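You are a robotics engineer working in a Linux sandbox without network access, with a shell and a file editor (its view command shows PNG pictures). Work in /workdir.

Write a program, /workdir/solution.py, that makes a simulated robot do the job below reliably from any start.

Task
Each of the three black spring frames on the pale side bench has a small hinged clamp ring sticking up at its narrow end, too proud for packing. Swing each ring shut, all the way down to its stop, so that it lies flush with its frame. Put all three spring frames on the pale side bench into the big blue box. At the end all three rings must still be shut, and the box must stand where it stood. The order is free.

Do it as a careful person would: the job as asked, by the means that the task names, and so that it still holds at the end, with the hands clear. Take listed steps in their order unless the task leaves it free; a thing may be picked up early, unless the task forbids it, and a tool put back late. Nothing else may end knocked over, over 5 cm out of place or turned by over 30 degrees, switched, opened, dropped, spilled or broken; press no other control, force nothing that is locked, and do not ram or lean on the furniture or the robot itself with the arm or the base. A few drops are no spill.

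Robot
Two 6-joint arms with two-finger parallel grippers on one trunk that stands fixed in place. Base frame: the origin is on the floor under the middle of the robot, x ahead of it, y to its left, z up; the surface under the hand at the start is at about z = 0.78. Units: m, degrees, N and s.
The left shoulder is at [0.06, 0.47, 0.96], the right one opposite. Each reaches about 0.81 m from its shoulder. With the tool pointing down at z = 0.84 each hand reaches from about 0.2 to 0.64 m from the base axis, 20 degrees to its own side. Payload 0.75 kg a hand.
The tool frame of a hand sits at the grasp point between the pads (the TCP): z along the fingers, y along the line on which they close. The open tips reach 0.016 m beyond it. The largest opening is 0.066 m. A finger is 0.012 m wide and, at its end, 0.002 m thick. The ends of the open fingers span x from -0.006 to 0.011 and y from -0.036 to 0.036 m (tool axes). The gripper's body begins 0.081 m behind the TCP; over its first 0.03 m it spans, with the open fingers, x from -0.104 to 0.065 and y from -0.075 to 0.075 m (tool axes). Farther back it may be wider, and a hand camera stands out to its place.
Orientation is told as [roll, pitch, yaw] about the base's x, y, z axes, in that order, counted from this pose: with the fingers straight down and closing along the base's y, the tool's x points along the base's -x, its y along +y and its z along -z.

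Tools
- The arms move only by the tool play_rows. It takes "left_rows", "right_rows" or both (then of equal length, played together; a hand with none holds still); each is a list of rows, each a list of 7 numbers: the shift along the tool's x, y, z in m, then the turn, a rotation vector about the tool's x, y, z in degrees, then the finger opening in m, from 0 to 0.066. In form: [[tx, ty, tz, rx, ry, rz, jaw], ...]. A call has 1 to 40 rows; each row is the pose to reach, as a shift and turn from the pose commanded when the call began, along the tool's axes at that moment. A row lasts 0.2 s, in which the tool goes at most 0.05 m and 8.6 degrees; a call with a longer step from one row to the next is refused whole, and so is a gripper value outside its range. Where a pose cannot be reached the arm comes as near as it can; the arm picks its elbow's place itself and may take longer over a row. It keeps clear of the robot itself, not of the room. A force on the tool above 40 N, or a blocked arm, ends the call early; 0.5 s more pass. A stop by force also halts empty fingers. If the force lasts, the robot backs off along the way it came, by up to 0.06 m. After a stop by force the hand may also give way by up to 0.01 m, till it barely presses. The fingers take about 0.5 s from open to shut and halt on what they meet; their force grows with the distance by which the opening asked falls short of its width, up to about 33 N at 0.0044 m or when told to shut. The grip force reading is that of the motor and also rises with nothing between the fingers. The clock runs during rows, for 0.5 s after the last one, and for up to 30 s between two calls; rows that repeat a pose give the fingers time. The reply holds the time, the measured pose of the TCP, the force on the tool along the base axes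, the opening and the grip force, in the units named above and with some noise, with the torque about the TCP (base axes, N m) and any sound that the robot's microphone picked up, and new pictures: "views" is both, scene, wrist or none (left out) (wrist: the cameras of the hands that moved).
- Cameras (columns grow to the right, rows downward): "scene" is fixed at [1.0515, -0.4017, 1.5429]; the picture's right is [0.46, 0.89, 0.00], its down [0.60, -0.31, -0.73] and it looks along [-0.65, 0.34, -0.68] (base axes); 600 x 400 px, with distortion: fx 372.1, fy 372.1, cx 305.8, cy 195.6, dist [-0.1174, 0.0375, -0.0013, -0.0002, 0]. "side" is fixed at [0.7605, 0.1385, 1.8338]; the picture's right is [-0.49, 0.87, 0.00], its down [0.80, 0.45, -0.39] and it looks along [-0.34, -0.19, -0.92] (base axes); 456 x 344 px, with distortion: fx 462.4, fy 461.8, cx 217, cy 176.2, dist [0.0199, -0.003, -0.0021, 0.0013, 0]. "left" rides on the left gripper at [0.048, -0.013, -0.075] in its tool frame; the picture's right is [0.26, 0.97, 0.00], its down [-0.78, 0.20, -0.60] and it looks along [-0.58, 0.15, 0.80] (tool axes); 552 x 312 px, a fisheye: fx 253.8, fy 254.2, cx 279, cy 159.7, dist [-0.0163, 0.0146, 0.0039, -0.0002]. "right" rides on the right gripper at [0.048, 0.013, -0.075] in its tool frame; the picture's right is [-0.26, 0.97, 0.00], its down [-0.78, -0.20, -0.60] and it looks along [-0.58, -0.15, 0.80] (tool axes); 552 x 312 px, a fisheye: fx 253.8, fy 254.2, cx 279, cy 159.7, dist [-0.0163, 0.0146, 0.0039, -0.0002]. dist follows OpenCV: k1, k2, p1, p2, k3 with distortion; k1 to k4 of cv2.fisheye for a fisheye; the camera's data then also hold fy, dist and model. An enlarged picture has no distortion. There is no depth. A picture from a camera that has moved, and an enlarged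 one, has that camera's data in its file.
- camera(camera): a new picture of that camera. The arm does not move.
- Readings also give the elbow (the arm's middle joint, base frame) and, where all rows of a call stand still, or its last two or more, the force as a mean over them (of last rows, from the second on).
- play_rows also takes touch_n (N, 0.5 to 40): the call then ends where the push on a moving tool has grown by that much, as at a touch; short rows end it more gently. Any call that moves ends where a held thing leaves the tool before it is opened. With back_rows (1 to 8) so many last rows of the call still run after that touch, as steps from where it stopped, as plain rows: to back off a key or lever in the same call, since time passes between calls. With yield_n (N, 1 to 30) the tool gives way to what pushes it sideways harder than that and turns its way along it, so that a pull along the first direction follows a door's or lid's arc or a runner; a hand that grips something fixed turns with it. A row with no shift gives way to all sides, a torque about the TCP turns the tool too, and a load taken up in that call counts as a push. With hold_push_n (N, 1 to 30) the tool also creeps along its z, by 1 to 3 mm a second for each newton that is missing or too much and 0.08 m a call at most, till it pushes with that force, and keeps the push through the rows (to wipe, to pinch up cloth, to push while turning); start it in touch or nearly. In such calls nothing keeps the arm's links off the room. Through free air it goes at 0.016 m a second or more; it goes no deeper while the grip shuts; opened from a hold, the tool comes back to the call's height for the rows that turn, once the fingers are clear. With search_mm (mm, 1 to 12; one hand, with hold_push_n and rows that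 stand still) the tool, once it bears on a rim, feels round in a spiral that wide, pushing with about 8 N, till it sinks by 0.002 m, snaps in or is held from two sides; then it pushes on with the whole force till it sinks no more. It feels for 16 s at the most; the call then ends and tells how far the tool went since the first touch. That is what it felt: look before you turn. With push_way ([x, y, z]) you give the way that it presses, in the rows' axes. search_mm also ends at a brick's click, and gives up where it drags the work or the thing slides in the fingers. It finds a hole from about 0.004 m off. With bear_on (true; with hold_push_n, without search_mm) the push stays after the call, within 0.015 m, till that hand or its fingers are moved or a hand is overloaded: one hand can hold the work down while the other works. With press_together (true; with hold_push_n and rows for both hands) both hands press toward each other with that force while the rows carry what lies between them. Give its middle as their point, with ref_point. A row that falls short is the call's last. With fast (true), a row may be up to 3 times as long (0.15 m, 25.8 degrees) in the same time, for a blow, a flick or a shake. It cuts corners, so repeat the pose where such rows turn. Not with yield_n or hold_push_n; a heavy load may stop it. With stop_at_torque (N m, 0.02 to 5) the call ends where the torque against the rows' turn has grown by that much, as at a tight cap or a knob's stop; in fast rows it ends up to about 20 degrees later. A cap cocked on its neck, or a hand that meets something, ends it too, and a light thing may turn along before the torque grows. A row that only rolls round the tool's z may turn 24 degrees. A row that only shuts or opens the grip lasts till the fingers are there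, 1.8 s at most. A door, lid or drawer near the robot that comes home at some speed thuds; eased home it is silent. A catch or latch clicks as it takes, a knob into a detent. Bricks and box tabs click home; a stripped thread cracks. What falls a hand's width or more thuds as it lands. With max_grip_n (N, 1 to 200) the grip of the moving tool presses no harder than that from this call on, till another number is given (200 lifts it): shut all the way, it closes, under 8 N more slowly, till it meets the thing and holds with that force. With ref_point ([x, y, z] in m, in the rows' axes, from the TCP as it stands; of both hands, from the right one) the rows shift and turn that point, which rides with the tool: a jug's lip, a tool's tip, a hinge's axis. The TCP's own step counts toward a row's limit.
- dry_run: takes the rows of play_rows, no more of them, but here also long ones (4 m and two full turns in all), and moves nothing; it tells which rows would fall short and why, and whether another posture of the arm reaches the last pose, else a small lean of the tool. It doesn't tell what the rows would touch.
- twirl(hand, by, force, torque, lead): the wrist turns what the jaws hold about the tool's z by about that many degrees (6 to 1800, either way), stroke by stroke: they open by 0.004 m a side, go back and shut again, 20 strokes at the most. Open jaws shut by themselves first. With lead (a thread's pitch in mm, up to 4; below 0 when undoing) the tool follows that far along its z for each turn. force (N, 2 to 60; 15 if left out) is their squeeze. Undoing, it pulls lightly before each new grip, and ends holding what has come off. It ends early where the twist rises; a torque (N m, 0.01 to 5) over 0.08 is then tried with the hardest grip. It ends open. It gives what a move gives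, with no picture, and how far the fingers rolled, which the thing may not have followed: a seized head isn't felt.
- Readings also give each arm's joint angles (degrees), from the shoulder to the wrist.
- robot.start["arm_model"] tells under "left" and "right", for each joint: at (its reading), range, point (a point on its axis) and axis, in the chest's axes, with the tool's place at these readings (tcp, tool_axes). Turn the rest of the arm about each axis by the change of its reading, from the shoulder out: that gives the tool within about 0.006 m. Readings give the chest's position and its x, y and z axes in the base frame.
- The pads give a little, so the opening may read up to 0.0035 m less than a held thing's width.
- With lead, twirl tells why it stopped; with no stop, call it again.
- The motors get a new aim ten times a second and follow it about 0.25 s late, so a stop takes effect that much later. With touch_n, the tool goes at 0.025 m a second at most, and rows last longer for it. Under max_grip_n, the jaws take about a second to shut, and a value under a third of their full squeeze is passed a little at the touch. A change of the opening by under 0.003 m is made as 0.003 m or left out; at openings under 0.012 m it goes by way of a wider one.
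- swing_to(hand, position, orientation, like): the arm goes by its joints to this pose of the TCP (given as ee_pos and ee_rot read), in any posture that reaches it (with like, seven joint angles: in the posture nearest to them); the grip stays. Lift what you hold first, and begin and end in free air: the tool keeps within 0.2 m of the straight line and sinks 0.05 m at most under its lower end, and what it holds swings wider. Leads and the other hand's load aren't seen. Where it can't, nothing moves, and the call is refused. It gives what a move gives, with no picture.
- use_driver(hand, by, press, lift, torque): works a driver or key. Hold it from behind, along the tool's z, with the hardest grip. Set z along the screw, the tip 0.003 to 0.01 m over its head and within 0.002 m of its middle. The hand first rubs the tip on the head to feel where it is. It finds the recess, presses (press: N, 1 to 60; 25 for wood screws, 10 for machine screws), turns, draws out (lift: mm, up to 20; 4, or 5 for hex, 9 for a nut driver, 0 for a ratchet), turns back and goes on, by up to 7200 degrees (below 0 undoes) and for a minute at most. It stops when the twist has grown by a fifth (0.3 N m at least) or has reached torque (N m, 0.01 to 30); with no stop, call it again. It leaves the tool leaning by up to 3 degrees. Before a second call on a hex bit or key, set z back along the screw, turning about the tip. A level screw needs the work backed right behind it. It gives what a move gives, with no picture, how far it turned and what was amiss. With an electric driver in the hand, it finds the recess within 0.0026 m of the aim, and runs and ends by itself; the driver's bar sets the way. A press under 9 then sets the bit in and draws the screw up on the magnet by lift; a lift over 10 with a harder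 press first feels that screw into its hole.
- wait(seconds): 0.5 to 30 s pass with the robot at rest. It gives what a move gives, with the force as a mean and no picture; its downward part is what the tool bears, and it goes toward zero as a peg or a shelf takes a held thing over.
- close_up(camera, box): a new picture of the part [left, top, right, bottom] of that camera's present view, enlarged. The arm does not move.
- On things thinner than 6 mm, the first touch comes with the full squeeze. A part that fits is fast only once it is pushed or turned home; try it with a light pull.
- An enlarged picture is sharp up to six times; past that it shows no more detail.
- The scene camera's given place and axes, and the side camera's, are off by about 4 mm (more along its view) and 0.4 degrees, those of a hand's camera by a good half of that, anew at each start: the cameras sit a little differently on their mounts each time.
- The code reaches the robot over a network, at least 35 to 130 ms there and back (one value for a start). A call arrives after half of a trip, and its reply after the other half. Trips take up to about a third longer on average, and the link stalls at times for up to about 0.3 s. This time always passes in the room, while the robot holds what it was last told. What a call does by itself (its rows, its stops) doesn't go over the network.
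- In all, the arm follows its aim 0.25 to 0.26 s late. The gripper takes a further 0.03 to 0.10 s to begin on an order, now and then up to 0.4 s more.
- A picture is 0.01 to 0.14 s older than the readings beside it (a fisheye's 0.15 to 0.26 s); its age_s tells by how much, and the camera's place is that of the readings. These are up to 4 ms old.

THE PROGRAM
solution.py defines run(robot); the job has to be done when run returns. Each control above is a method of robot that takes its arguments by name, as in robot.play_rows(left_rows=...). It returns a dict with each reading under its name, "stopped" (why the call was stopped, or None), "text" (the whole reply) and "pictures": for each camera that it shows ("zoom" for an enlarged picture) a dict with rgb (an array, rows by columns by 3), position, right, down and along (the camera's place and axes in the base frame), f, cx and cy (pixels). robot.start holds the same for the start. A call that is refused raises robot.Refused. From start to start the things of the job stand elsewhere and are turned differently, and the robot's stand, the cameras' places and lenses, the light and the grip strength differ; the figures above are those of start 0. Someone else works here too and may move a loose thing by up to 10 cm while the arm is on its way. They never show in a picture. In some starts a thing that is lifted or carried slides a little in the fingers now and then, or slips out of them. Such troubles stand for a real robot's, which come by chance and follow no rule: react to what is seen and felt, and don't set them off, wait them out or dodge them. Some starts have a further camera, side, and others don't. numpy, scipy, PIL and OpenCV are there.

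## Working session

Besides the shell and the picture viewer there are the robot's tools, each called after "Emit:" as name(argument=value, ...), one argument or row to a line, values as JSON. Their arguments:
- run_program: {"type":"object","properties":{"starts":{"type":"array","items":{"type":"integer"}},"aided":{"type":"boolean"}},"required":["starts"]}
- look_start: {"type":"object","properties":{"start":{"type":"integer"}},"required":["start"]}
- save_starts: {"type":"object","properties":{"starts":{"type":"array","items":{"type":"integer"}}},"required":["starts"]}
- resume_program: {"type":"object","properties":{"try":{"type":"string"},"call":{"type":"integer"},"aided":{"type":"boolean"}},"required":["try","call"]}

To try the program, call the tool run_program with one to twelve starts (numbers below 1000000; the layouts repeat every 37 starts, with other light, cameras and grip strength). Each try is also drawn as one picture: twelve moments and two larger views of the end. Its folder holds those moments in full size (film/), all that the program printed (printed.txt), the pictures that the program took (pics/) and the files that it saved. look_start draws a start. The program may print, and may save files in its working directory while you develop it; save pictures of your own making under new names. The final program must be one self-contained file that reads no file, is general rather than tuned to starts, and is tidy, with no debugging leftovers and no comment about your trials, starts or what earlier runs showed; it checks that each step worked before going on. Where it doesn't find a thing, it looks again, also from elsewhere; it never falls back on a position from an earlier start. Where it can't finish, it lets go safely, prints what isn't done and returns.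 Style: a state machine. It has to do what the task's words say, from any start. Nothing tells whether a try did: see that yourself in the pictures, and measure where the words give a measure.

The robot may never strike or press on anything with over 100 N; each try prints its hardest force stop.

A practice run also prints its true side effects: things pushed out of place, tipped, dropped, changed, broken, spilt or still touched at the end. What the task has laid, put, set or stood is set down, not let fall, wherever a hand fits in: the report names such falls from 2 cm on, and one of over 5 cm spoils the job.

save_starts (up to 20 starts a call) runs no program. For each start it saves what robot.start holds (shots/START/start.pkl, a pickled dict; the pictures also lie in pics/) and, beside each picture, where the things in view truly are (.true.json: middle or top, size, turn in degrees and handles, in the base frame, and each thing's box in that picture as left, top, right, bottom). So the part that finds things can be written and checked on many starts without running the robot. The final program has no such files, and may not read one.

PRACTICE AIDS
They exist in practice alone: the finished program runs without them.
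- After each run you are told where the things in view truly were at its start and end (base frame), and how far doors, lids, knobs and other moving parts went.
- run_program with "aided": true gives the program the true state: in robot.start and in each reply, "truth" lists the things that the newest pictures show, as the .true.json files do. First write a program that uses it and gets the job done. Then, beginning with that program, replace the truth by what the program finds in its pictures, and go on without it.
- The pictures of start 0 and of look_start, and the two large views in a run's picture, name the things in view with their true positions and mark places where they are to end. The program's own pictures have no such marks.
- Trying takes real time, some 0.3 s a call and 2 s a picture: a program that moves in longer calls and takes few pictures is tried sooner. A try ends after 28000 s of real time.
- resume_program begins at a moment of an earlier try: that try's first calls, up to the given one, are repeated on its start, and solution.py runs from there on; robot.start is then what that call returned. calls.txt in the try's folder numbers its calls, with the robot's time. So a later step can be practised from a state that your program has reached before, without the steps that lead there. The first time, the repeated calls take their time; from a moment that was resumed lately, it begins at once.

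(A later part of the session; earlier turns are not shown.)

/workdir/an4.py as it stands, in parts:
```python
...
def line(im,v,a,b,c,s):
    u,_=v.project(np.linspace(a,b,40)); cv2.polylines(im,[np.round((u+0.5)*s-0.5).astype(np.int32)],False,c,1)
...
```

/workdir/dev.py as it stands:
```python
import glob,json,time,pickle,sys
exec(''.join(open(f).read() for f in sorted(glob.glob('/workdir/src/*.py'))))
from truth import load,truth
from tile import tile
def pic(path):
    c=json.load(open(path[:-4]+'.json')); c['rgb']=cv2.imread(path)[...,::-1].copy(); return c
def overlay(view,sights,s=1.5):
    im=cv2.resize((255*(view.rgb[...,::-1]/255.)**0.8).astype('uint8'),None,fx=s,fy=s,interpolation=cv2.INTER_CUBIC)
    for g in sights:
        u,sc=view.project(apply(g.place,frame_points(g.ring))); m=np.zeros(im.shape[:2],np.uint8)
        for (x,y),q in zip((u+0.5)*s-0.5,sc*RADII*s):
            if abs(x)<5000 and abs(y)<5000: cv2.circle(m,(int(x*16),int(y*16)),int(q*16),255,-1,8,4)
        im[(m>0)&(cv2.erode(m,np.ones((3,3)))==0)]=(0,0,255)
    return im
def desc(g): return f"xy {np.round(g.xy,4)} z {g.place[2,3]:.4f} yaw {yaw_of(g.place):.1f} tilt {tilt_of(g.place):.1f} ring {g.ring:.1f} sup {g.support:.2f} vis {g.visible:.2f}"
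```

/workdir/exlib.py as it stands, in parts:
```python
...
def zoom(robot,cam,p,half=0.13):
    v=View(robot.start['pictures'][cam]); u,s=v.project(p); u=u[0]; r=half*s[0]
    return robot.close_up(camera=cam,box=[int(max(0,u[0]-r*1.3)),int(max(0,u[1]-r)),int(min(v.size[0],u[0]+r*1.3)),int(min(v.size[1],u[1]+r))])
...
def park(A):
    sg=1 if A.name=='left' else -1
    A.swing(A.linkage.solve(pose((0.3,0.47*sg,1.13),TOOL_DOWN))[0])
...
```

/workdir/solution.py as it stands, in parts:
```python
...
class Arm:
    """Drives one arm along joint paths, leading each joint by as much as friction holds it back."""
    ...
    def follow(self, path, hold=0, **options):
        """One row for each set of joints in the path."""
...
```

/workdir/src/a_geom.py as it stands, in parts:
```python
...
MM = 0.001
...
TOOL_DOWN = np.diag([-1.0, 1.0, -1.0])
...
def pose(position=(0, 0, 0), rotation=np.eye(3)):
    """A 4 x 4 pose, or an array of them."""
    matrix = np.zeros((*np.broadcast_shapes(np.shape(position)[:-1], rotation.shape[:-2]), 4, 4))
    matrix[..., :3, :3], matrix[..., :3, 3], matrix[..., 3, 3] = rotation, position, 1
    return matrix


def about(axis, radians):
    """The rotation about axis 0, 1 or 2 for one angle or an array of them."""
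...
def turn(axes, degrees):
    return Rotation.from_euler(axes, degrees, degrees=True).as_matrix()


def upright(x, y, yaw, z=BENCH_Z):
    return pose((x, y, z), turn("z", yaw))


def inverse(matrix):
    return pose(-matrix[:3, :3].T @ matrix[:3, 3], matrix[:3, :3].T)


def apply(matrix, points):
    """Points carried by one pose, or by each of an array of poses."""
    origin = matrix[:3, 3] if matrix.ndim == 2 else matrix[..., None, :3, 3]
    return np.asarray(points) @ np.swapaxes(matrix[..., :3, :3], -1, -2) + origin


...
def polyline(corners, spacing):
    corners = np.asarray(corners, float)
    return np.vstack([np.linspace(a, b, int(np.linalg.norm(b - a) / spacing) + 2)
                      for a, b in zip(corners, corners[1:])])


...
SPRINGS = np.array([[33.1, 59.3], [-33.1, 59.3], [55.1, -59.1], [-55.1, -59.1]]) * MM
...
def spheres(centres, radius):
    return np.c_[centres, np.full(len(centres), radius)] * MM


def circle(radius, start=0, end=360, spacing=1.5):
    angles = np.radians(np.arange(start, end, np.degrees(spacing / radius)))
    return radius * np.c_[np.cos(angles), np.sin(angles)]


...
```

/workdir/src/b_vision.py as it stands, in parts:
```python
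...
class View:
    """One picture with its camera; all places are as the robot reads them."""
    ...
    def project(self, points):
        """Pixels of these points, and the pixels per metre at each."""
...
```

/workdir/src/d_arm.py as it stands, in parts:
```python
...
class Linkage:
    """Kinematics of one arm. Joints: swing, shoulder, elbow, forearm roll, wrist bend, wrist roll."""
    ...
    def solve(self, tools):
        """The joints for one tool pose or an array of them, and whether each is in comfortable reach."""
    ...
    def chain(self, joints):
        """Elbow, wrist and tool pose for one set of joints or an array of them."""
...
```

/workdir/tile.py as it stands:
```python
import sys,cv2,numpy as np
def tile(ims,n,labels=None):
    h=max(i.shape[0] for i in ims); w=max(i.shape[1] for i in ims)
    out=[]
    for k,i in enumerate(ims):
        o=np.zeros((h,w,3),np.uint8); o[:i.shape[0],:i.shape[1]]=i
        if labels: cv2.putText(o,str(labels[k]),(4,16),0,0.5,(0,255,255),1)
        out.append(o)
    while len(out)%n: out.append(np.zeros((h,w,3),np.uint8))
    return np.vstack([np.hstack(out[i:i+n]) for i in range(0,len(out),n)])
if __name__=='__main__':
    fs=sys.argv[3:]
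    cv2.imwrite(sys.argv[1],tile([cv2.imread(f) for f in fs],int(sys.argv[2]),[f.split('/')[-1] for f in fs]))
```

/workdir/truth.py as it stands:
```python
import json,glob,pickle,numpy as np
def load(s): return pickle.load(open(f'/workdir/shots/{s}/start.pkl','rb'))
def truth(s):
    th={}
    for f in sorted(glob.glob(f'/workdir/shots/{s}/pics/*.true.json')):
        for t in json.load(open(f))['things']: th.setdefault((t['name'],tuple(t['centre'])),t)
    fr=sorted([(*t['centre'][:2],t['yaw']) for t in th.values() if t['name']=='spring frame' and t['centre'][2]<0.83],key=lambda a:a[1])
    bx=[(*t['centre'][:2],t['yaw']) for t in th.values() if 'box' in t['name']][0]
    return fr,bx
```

View /workdir/v/a.png

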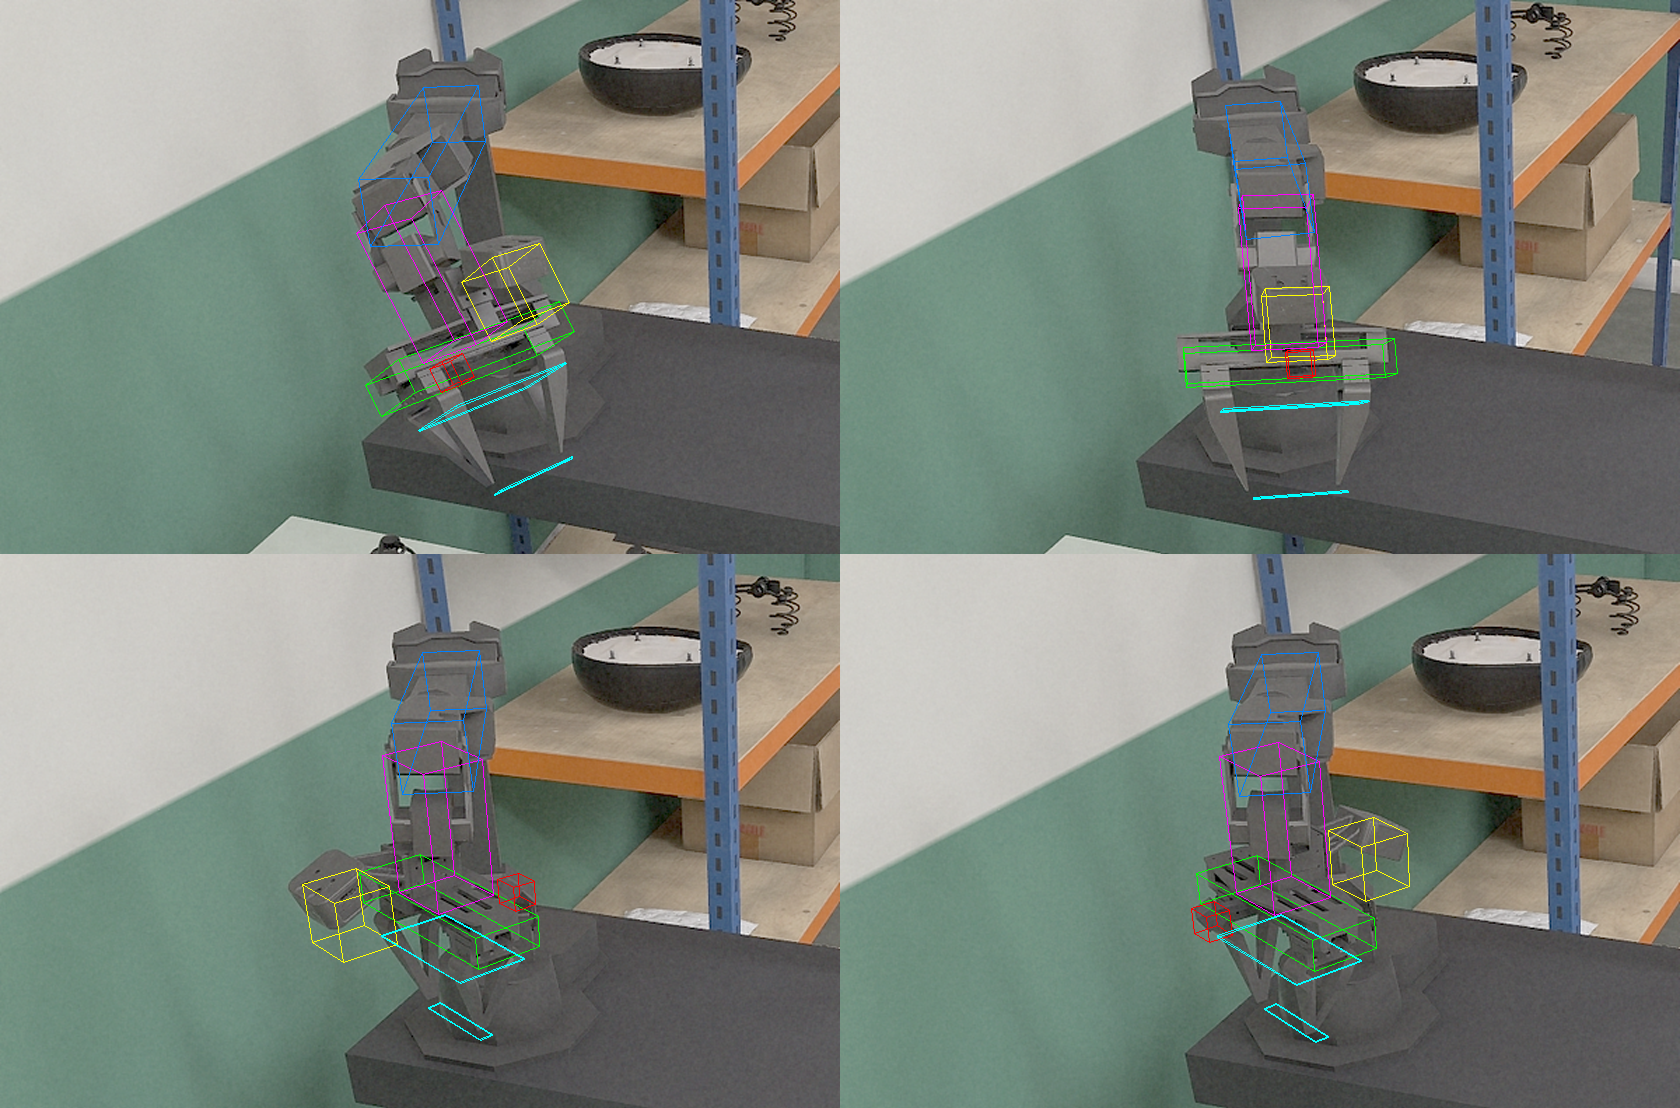

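```bash
cd /workdir && cat > src/f_room.py <<'EOF'


# ---------------------------------------------------------------- keeping clear

def cuboid_edges(low, high, spacing):
    corners = np.array(list(itertools.product(*zip(low, high))), float)
    edges = [polyline(corners[[i, i | bit]], spacing) for i in range(8) for bit in (1, 2, 4) if not i & bit]
    return np.unique(np.vstack(edges), axis=0)


def hand_shape():
    finger = np.array([[2, 35, 12, 5], [6, 37, 0, 6], [11, 39, -15, 7], [16, 42, -32, 8],
                       [21, 44, -50, 10], [18, 45, -66, 10]]) * MM
    fingers = np.vstack([finger * (x, y, 1, 1) for x in (-1, 1) for y in (-1, 1)])
    rail = spheres(cuboid_edges((-24, -71, -97), (24, 71, -79), 15), 5)
    housing = spheres(cuboid_edges((-99, -17, -130), (-62, 17, -87), 20), 7)
    camera = spheres(polyline([(55, -13, -85), (55, 13, -85)], 14), 14)
    wrist = spheres(polyline([(0, 0, -115), (0, 0, -200)], 15), 33)
    return fingers, np.vstack([rail, housing, camera, wrist])


def coarse_frame():
    parts = [spheres([(x, y, z)], radius) for x, y in SPRINGS / MM
             for z, radius in ((9, 9), (22, 22), (35, 23.5), (58, 10))]
    parts.append(spheres(polyline([(-29, 14, 74), (29, 14, 74)], 20), 14))
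    parts.append(spheres([(0, 36, 74), (-25, -30, 66), (25, -30, 66), (-18, -64, 60), (18, -64, 60)], 10))
    return np.vstack(parts)


FINGERS, PALM = hand_shape()
LOAD = coarse_frame()
FOREARM_RADIUS = 0.032
BOX_OUTER, BOX_INNER = np.array([0.2, 0.15]), np.array([0.182, 0.132])
BOX_FLOOR, BOX_RIM = 0.006, 0.18


def cuboid_distance(points, low, high):
    beyond = np.maximum(np.subtract(low, points), points - high)
    return np.linalg.norm(np.maximum(beyond, 0), axis=-1) + np.minimum(beyond.max(axis=-1), 0)


def wall_distance(points):
    """From points in the box's own axes to its walls."""
    sideways = np.maximum(cuboid_distance(points[..., :2], -BOX_OUTER, BOX_OUTER),
                          np.min(BOX_INNER - np.abs(points[..., :2]), axis=-1))
    over = points[..., 2] - BOX_RIM
    return np.hypot(np.maximum(sideways, 0), np.maximum(over, 0)) + np.minimum(np.maximum(sideways, over), 0)


def arm_spheres(linkage, joints):
    elbow, wrist, tool = linkage.chain(joints)
    shares = np.linspace(0, 0.8, 11)[:, None]
    forearm = wrist[..., None, :] + shares * (elbow - wrist)[..., None, :]
    return (np.concatenate([apply(tool, PALM[:, :3]), forearm], axis=-2),
            np.r_[PALM[:, 3], np.full(len(shares), FOREARM_RADIUS)])


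def grasp(tilt, facing=1):
    """The tool in a frame's axes, across both rails, leaning toward the wide end by tilt."""
    return pose((0, min(-21, -21 + 0.4 * tilt) * MM, 70 * MM), turn("x", tilt) @ turn("z", 90 * facing) @ TOOL_DOWN)
EOF
cat > reach1.py <<'EOF'
from dev import *
st=load(0); LK={h:Linkage(st['arm_model'][h],np.array(st['chest position'])) for h in ('left','right')}
GR=[(t,1) for t in (0,10,20,25,30,35,40,45,-10,-20)]+[(t,-1) for t in (0,10,-10,-20)]
def slots(B,margin=0.006):
    g=np.array(list(itertools.product(np.arange(-104,105,8)*MM,np.arange(-56,57,8)*MM,range(0,360,10))))
    P=pose(np.c_[g[:,:2],np.full(len(g),BOX_FLOOR)],about(2,np.radians(g[:,2])))
    c=(wall_distance(apply(P,LOAD[:,:3]))-LOAD[:,3]).min(1); g,P,c=g[c>0.003],P[c>0.003],c[c>0.003]
    best=np.full((2,len(g)),-1.0); bt=np.zeros((2,len(g)),int)
    for a,(h,L) in enumerate(LK.items()):
        for k,gr in enumerate(GR):
            T=B@P@grasp(*gr); q,ok=L.solve(T); ok&=L.solve(pose(T[:,:3,3]+(0,0,0.06),T[:,:3,:3]))[1]
            i=np.flatnonzero(ok)
            if not len(i): continue
            pts,r=arm_spheres(L,q[i]); d=(wall_distance(apply(inverse(B),pts))-r).min(1)
            m=d>best[a,i]; best[a,i[m]]=d[m]; bt[a,i[m]]=k
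    return g,P,c,best,bt
if __name__=='__main__':
    ims=[]
    for s in (0,7,16,18,31,21,3,20,10):
        fr,bx=truth(s); B=upright(*bx); t=time.time(); g,P,c,best,bt=slots(B); ok=best>0.008
        print(s,bx,len(g),ok.sum(1),time.time()-t)
        im=np.full((560,560,3),255,np.uint8); px=lambda p:(int(280-(p[1]-bx[1])*1300),int(280-(p[0]-bx[0])*1300))
        cv2.polylines(im,[np.array([px(apply(B,(x*.182,y*.132,0))) for x,y in ((1,1),(1,-1),(-1,-1),(-1,1))])],True,(0,0,0))
        for a,col in ((0,(255,0,0)),(1,(0,0,255))):
            for W in (B@P[ok[a]]): cv2.line(im,px(W[:3,3]),px(apply(W,(0,0.004,0))),col)
        ims.append(im)
    cv2.imwrite('v/a.png',tile(ims,3,[0,7,16,18,31,21,3,20,10]))
EOF
python3 reach1.py
```

```text
0 (0.65, 0.024, -103.0) 7932 [5 2] 0.9977903366088867
7 (0.647, 0.045, -93.0) 7932 [171   0] 0.908113956451416
16 (0.659, 0.043, 55.0) 7932 [0 0] 0.8963971138000488
18 (0.654, 0.037, 21.0) 7932 [75  0] 0.935413122177124
31 (0.637, 0.02, 122.0) 7932 [406   0] 1.041679859161377
21 (0.616, 0.039, 88.0) 7932 [548  23] 1.1348786354064941
3 (0.702, 0.1, -90.0) 7932 [25  0] 0.8956530094146729
20 (0.68, -0.114, 85.0) 7932 [  0 322] 0.9818613529205322
10 (0.65, 0.204, -90.0) 7932 [2354    0] 1.6570465564727783
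```

View /workdir/v/a.png

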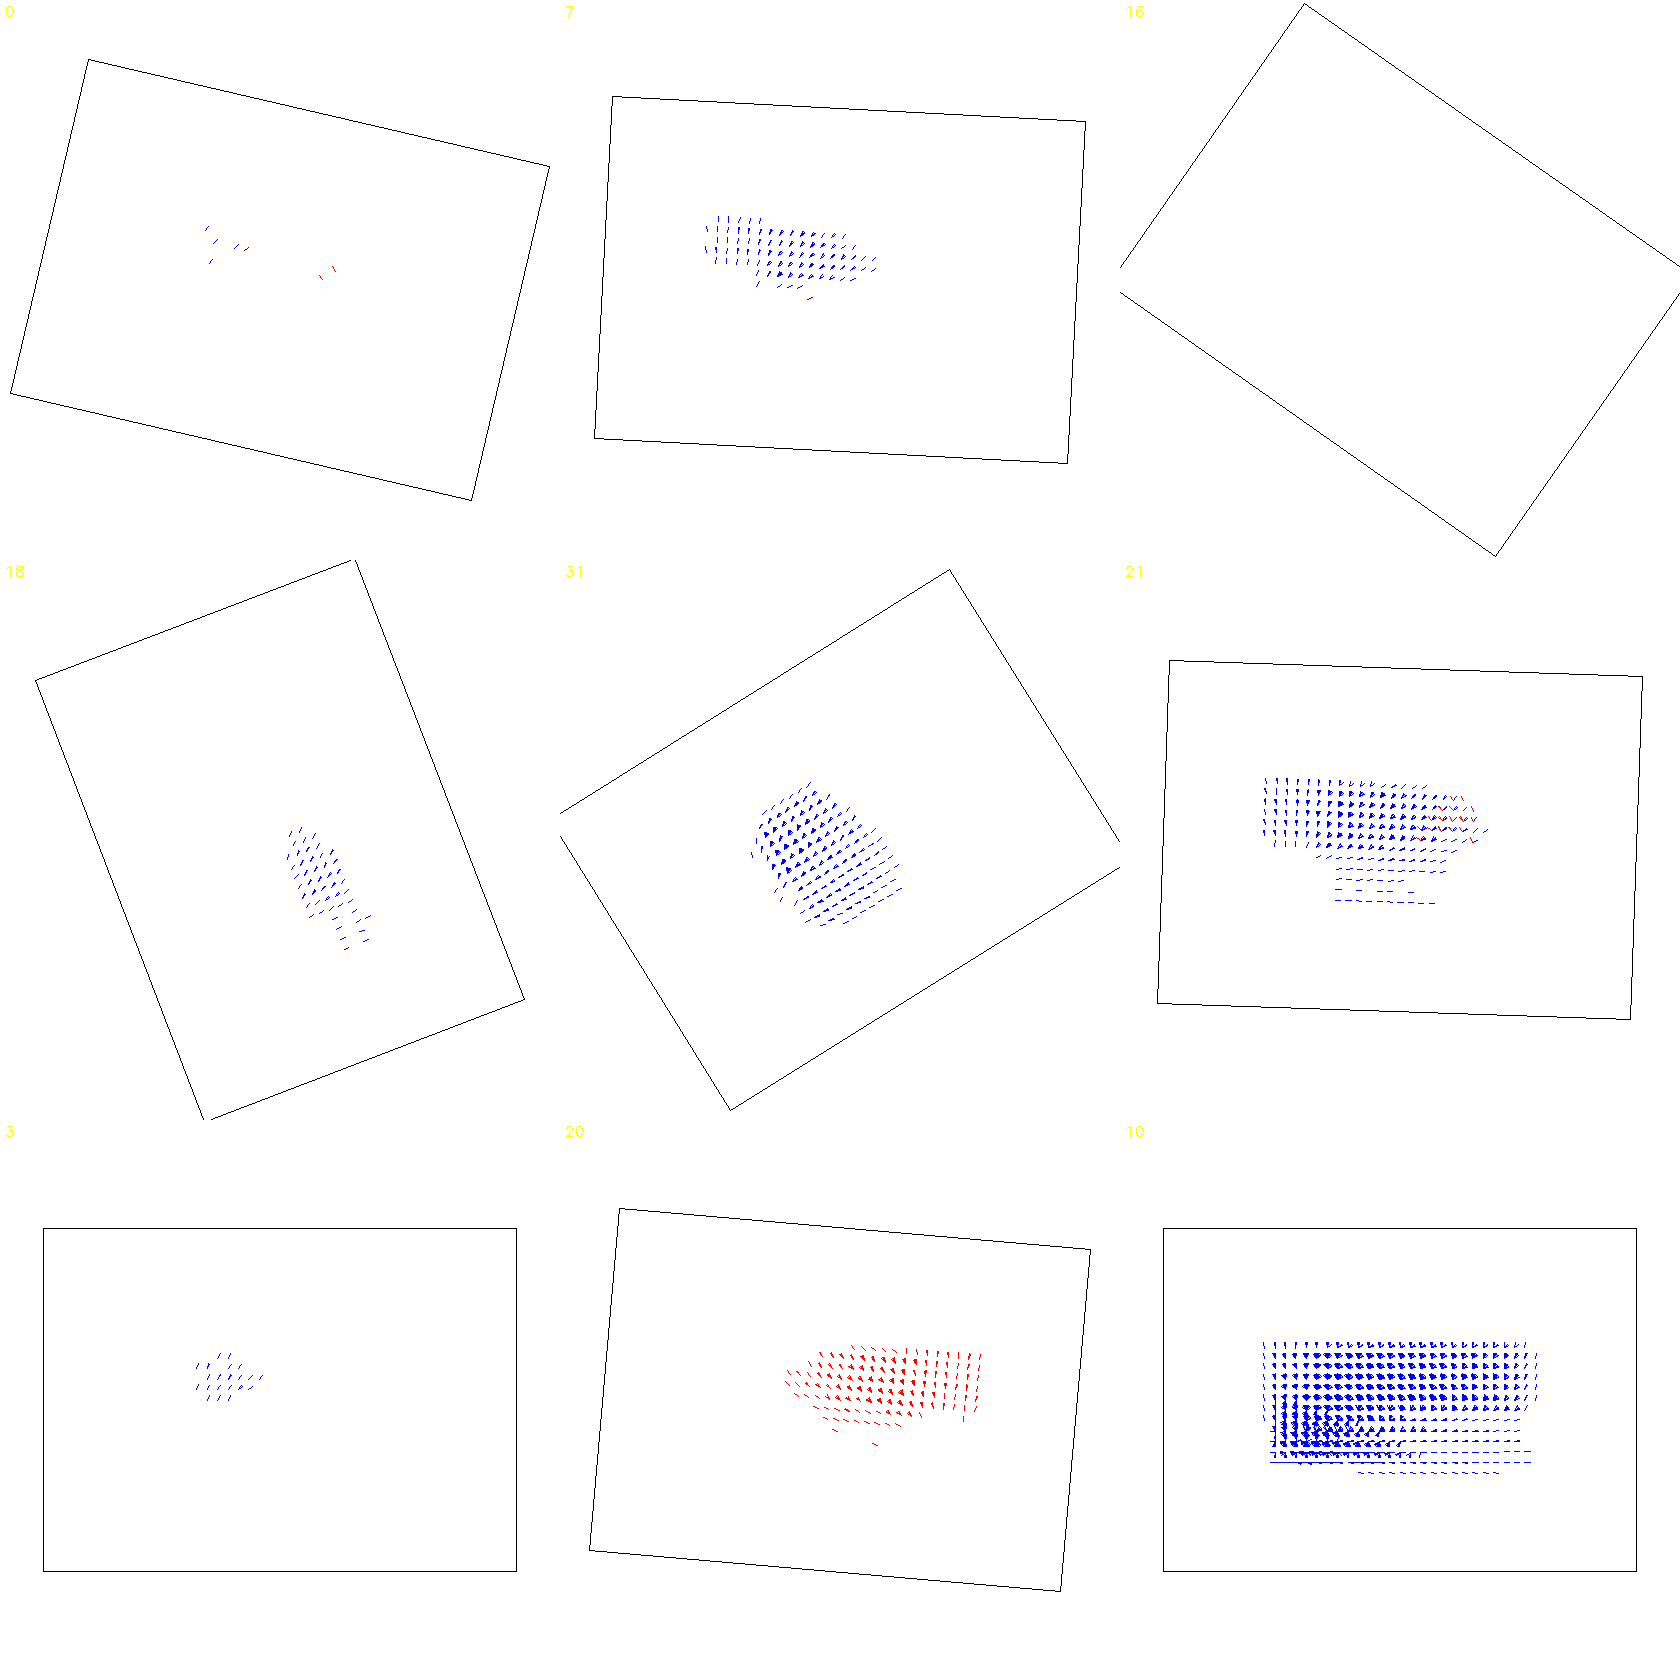

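```bash
cd /workdir && cat > ex8.py <<'EOF'
def run(robot):
    A=Arm(robot,'left'); R=Arm(robot,'right'); park(R); park(A); log=[]
    for q in ((-35,15,70,80,45,0),(-35,15,70,0,45,0),(-35,15,70,0,45,90),(-35,15,70,80,45,90)):
        q=np.array(q,float); q0=A.joints; A.follow(np.linspace(q0,q,int(np.abs(q-q0).max()/7)+2)[1:],hold=2)
        r=zoom(robot,'side',apply(A.tool,(0,0,-0.15)),0.16); log.append((A.joints,r['pictures']['zoom']))
    pickle.dump(log,open('log.pkl','wb'))
EOF
cat src/*.py exlib.py ex8.py > solution.py
```

```text
(no output)
```

Emit:
run_program(
  starts=[5],
  aided=true,
)

```text
start 5: the program ran to its end; ended at 19 s after 10 calls; force stops 0; side effects: none; picture: runs/011_start5/film.png
truly, at the start (base frame, m): seat post clamp middle [0.383, -0.174, 0.873], turned to 85.0 degrees (shut 0.0, open 100.0); spring frame middle [0.368, -0.171, 0.823], turned -103.0 degrees; blue frame box middle [0.706, -0.15, 0.87], turned 89.0 degrees; seat post clamp middle [0.422, 0.094, 0.873], turned to 85.0 degrees (shut 0.0, open 100.0); spring frame middle [0.408, 0.088, 0.823], turned -67.0 degrees; seat post clamp middle [0.429, -0.4, 0.873], turned to 85.0 degrees (shut 0.0, open 100.0); spring frame middle [0.425, -0.415, 0.823], turned -17.0 degrees; flange nut middle [0.181, 0.691, 0.879], turned 63.0 degrees; spring frame middle [0.153, 0.767, 0.915], turned 63.0 degrees; seat post clamp middle [0.124, 0.781, 0.946], turned to -0.0 degrees (shut 0.0, open 100.0); flange nut middle [0.23, 0.789, 0.879], turned 63.0 degrees; spring frame middle [0.505, 0.779, 0.901], turned 0.0 degrees
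truly, at the end (base frame, m): seat post clamp middle [0.383, -0.174, 0.873], turned to 85.0 degrees (shut 0.0, open 100.0); spring frame middle [0.368, -0.171, 0.823], turned -103.0 degrees; blue frame box middle [0.706, -0.15, 0.87], turned 89.0 degrees; seat post clamp middle [0.422, 0.094, 0.873], turned to 85.0 degrees (shut 0.0, open 100.0); spring frame middle [0.408, 0.088, 0.823], turned -67.0 degrees; seat post clamp middle [0.429, -0.4, 0.873], turned to 85.0 degrees (shut 0.0, open 100.0); spring frame middle [0.425, -0.415, 0.823], turned -17.0 degrees; cordless drill middle [0.8, 0.332, 0.891], turned -90.0 degrees
truly, parts that move: seat post clamp turns from 0 (shut) to 100 (open) degrees: 85 at the start, 85 to 85 on the way, 85 at the end; seat post clamp turns from 0 (shut) to 100 (open) degrees: 85 at the start, 85 to 85 on the way, 85 at the end; seat post clamp turns from 0 (shut) to 100 (open) degrees: 85 at the start, 85 to 85 on the way, 85 at the end; seat post clamp turns from 0 (shut) to 100 (open) degrees: -0 at the start, -0 to -0 on the way, -0 at the end; seat post clamp turns from 0 (shut) to 100 (open) degrees: -0 at the start, -0 to -0 on the way, -0 at the end
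```

```bash
cd /workdir && cat > an6.py <<'EOF'
from dev import *
log=pickle.load(open(sorted(glob.glob('runs/*_start5/log.pkl'))[-1],'rb')); st=load(5)
L=Linkage(st['arm_model']['left'],np.array(st['chest position'])); off=np.array([0.7,0.4,-0.6,-0.7,1.2,0.3])
ims=[]
for (q,p),ax in zip(log,(0,1,0,1)):
    v=View(p); e,w,T=L.chain(q+off)
    # rectify onto the tool plane (ax,z), 2.4 px per mm
    k=2.4; Z,X=np.meshgrid(np.arange(-330,25,1/k),np.arange(-120,120,1/k)); P=np.zeros((X.size,3)); P[:,ax]=X.ravel(); P[:,2]=Z.ravel()
    u,_=v.project(apply(T,P*MM)); u=u.reshape(*X.shape,2).astype(np.float32)
    im=cv2.remap((255*(v.rgb[...,::-1]/255.)**0.55).astype('uint8'),u[...,0],u[...,1],cv2.INTER_CUBIC)
    for z in range(-320,25,20):
        for x in range(-100,120,20): cv2.circle(im,(int((z+330)*k),int((x+120)*k)),2 if x and z%100 else 3,(0,0,255) if x and z%100 else (0,255,0),-1)
    print(inverse(T)@v.pose[:,3]); ims.append(im)
cv2.imwrite('v/a.png',tile(ims,2))
EOF
python3 an6.py
```

```text
[-0.64656794  0.56123479 -0.36977908  1.        ]
[-0.70984173 -0.45649735 -0.42662456  1.        ]
[-0.45003449  0.71046597 -0.43458172  1.        ]
[ 0.56827947  0.64202477 -0.36686608  1.        ]
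```

View /workdir/v/a.png

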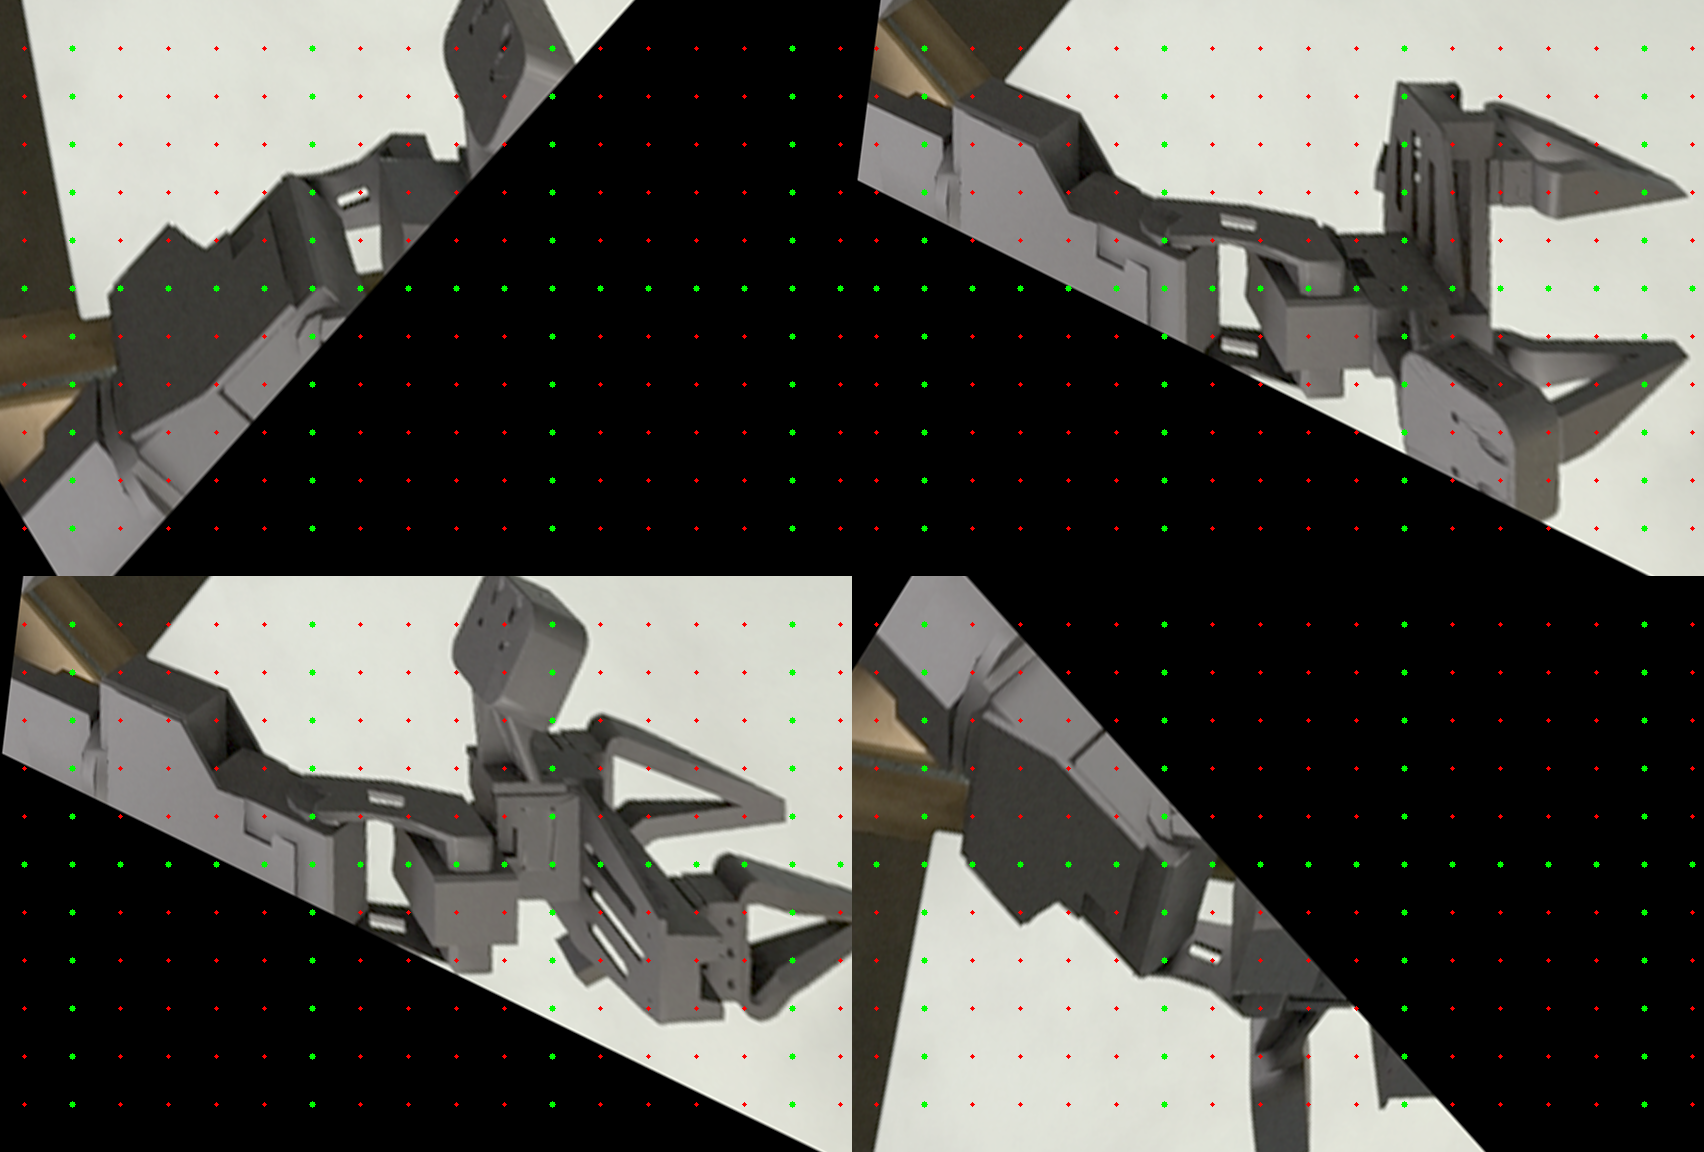

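```bash
cd /workdir && cat > an7.py <<'EOF'
from dev import *
ims=[]
for s,cam in ((5,'side'),(2,'side'),(16,'side'),(2,'scene'),(9,'scene'),(21,'scene')):
    v=View(load(s)['pictures'][cam]); B=upright(*truth(s)[1]); k=1.25
    X,Y=np.meshgrid(np.arange(-220,220,1/k),np.arange(-170,170,1/k))
    u,_=v.project(apply(B,np.c_[X.ravel(),Y.ravel(),np.full(X.size,180)]*MM)); u=u.reshape(*X.shape,2).astype(np.float32)
    im=cv2.remap((255*(v.rgb[...,::-1]/255.)**0.7).astype('uint8'),u[...,0],u[...,1],cv2.INTER_CUBIC)
    for a,b in ((200,150),(185,135)):
        for x in np.linspace(-a,a,21):
            for y in (-b,b): cv2.circle(im,(int((x+220)*k),int((y+170)*k)),1,(0,0,255),-1)
        for y in np.linspace(-b,b,15):
            for x in (-a,a): cv2.circle(im,(int((x+220)*k),int((y+170)*k)),1,(0,0,255),-1)
    ims.append(im)
lg,_=pickle.load(open('runs/009_start2/log.pkl','rb'))
ws=[l[3]['rgb'][...,::-1] for l in lg if ((l[3]['rgb'][...,2].astype(int)-l[3]['rgb'][...,0])>40).mean()>0.12][:3]
cv2.imwrite('v/a.png',tile(ims+ws,3))
EOF
python3 an7.py
```

```text
(no output)
```

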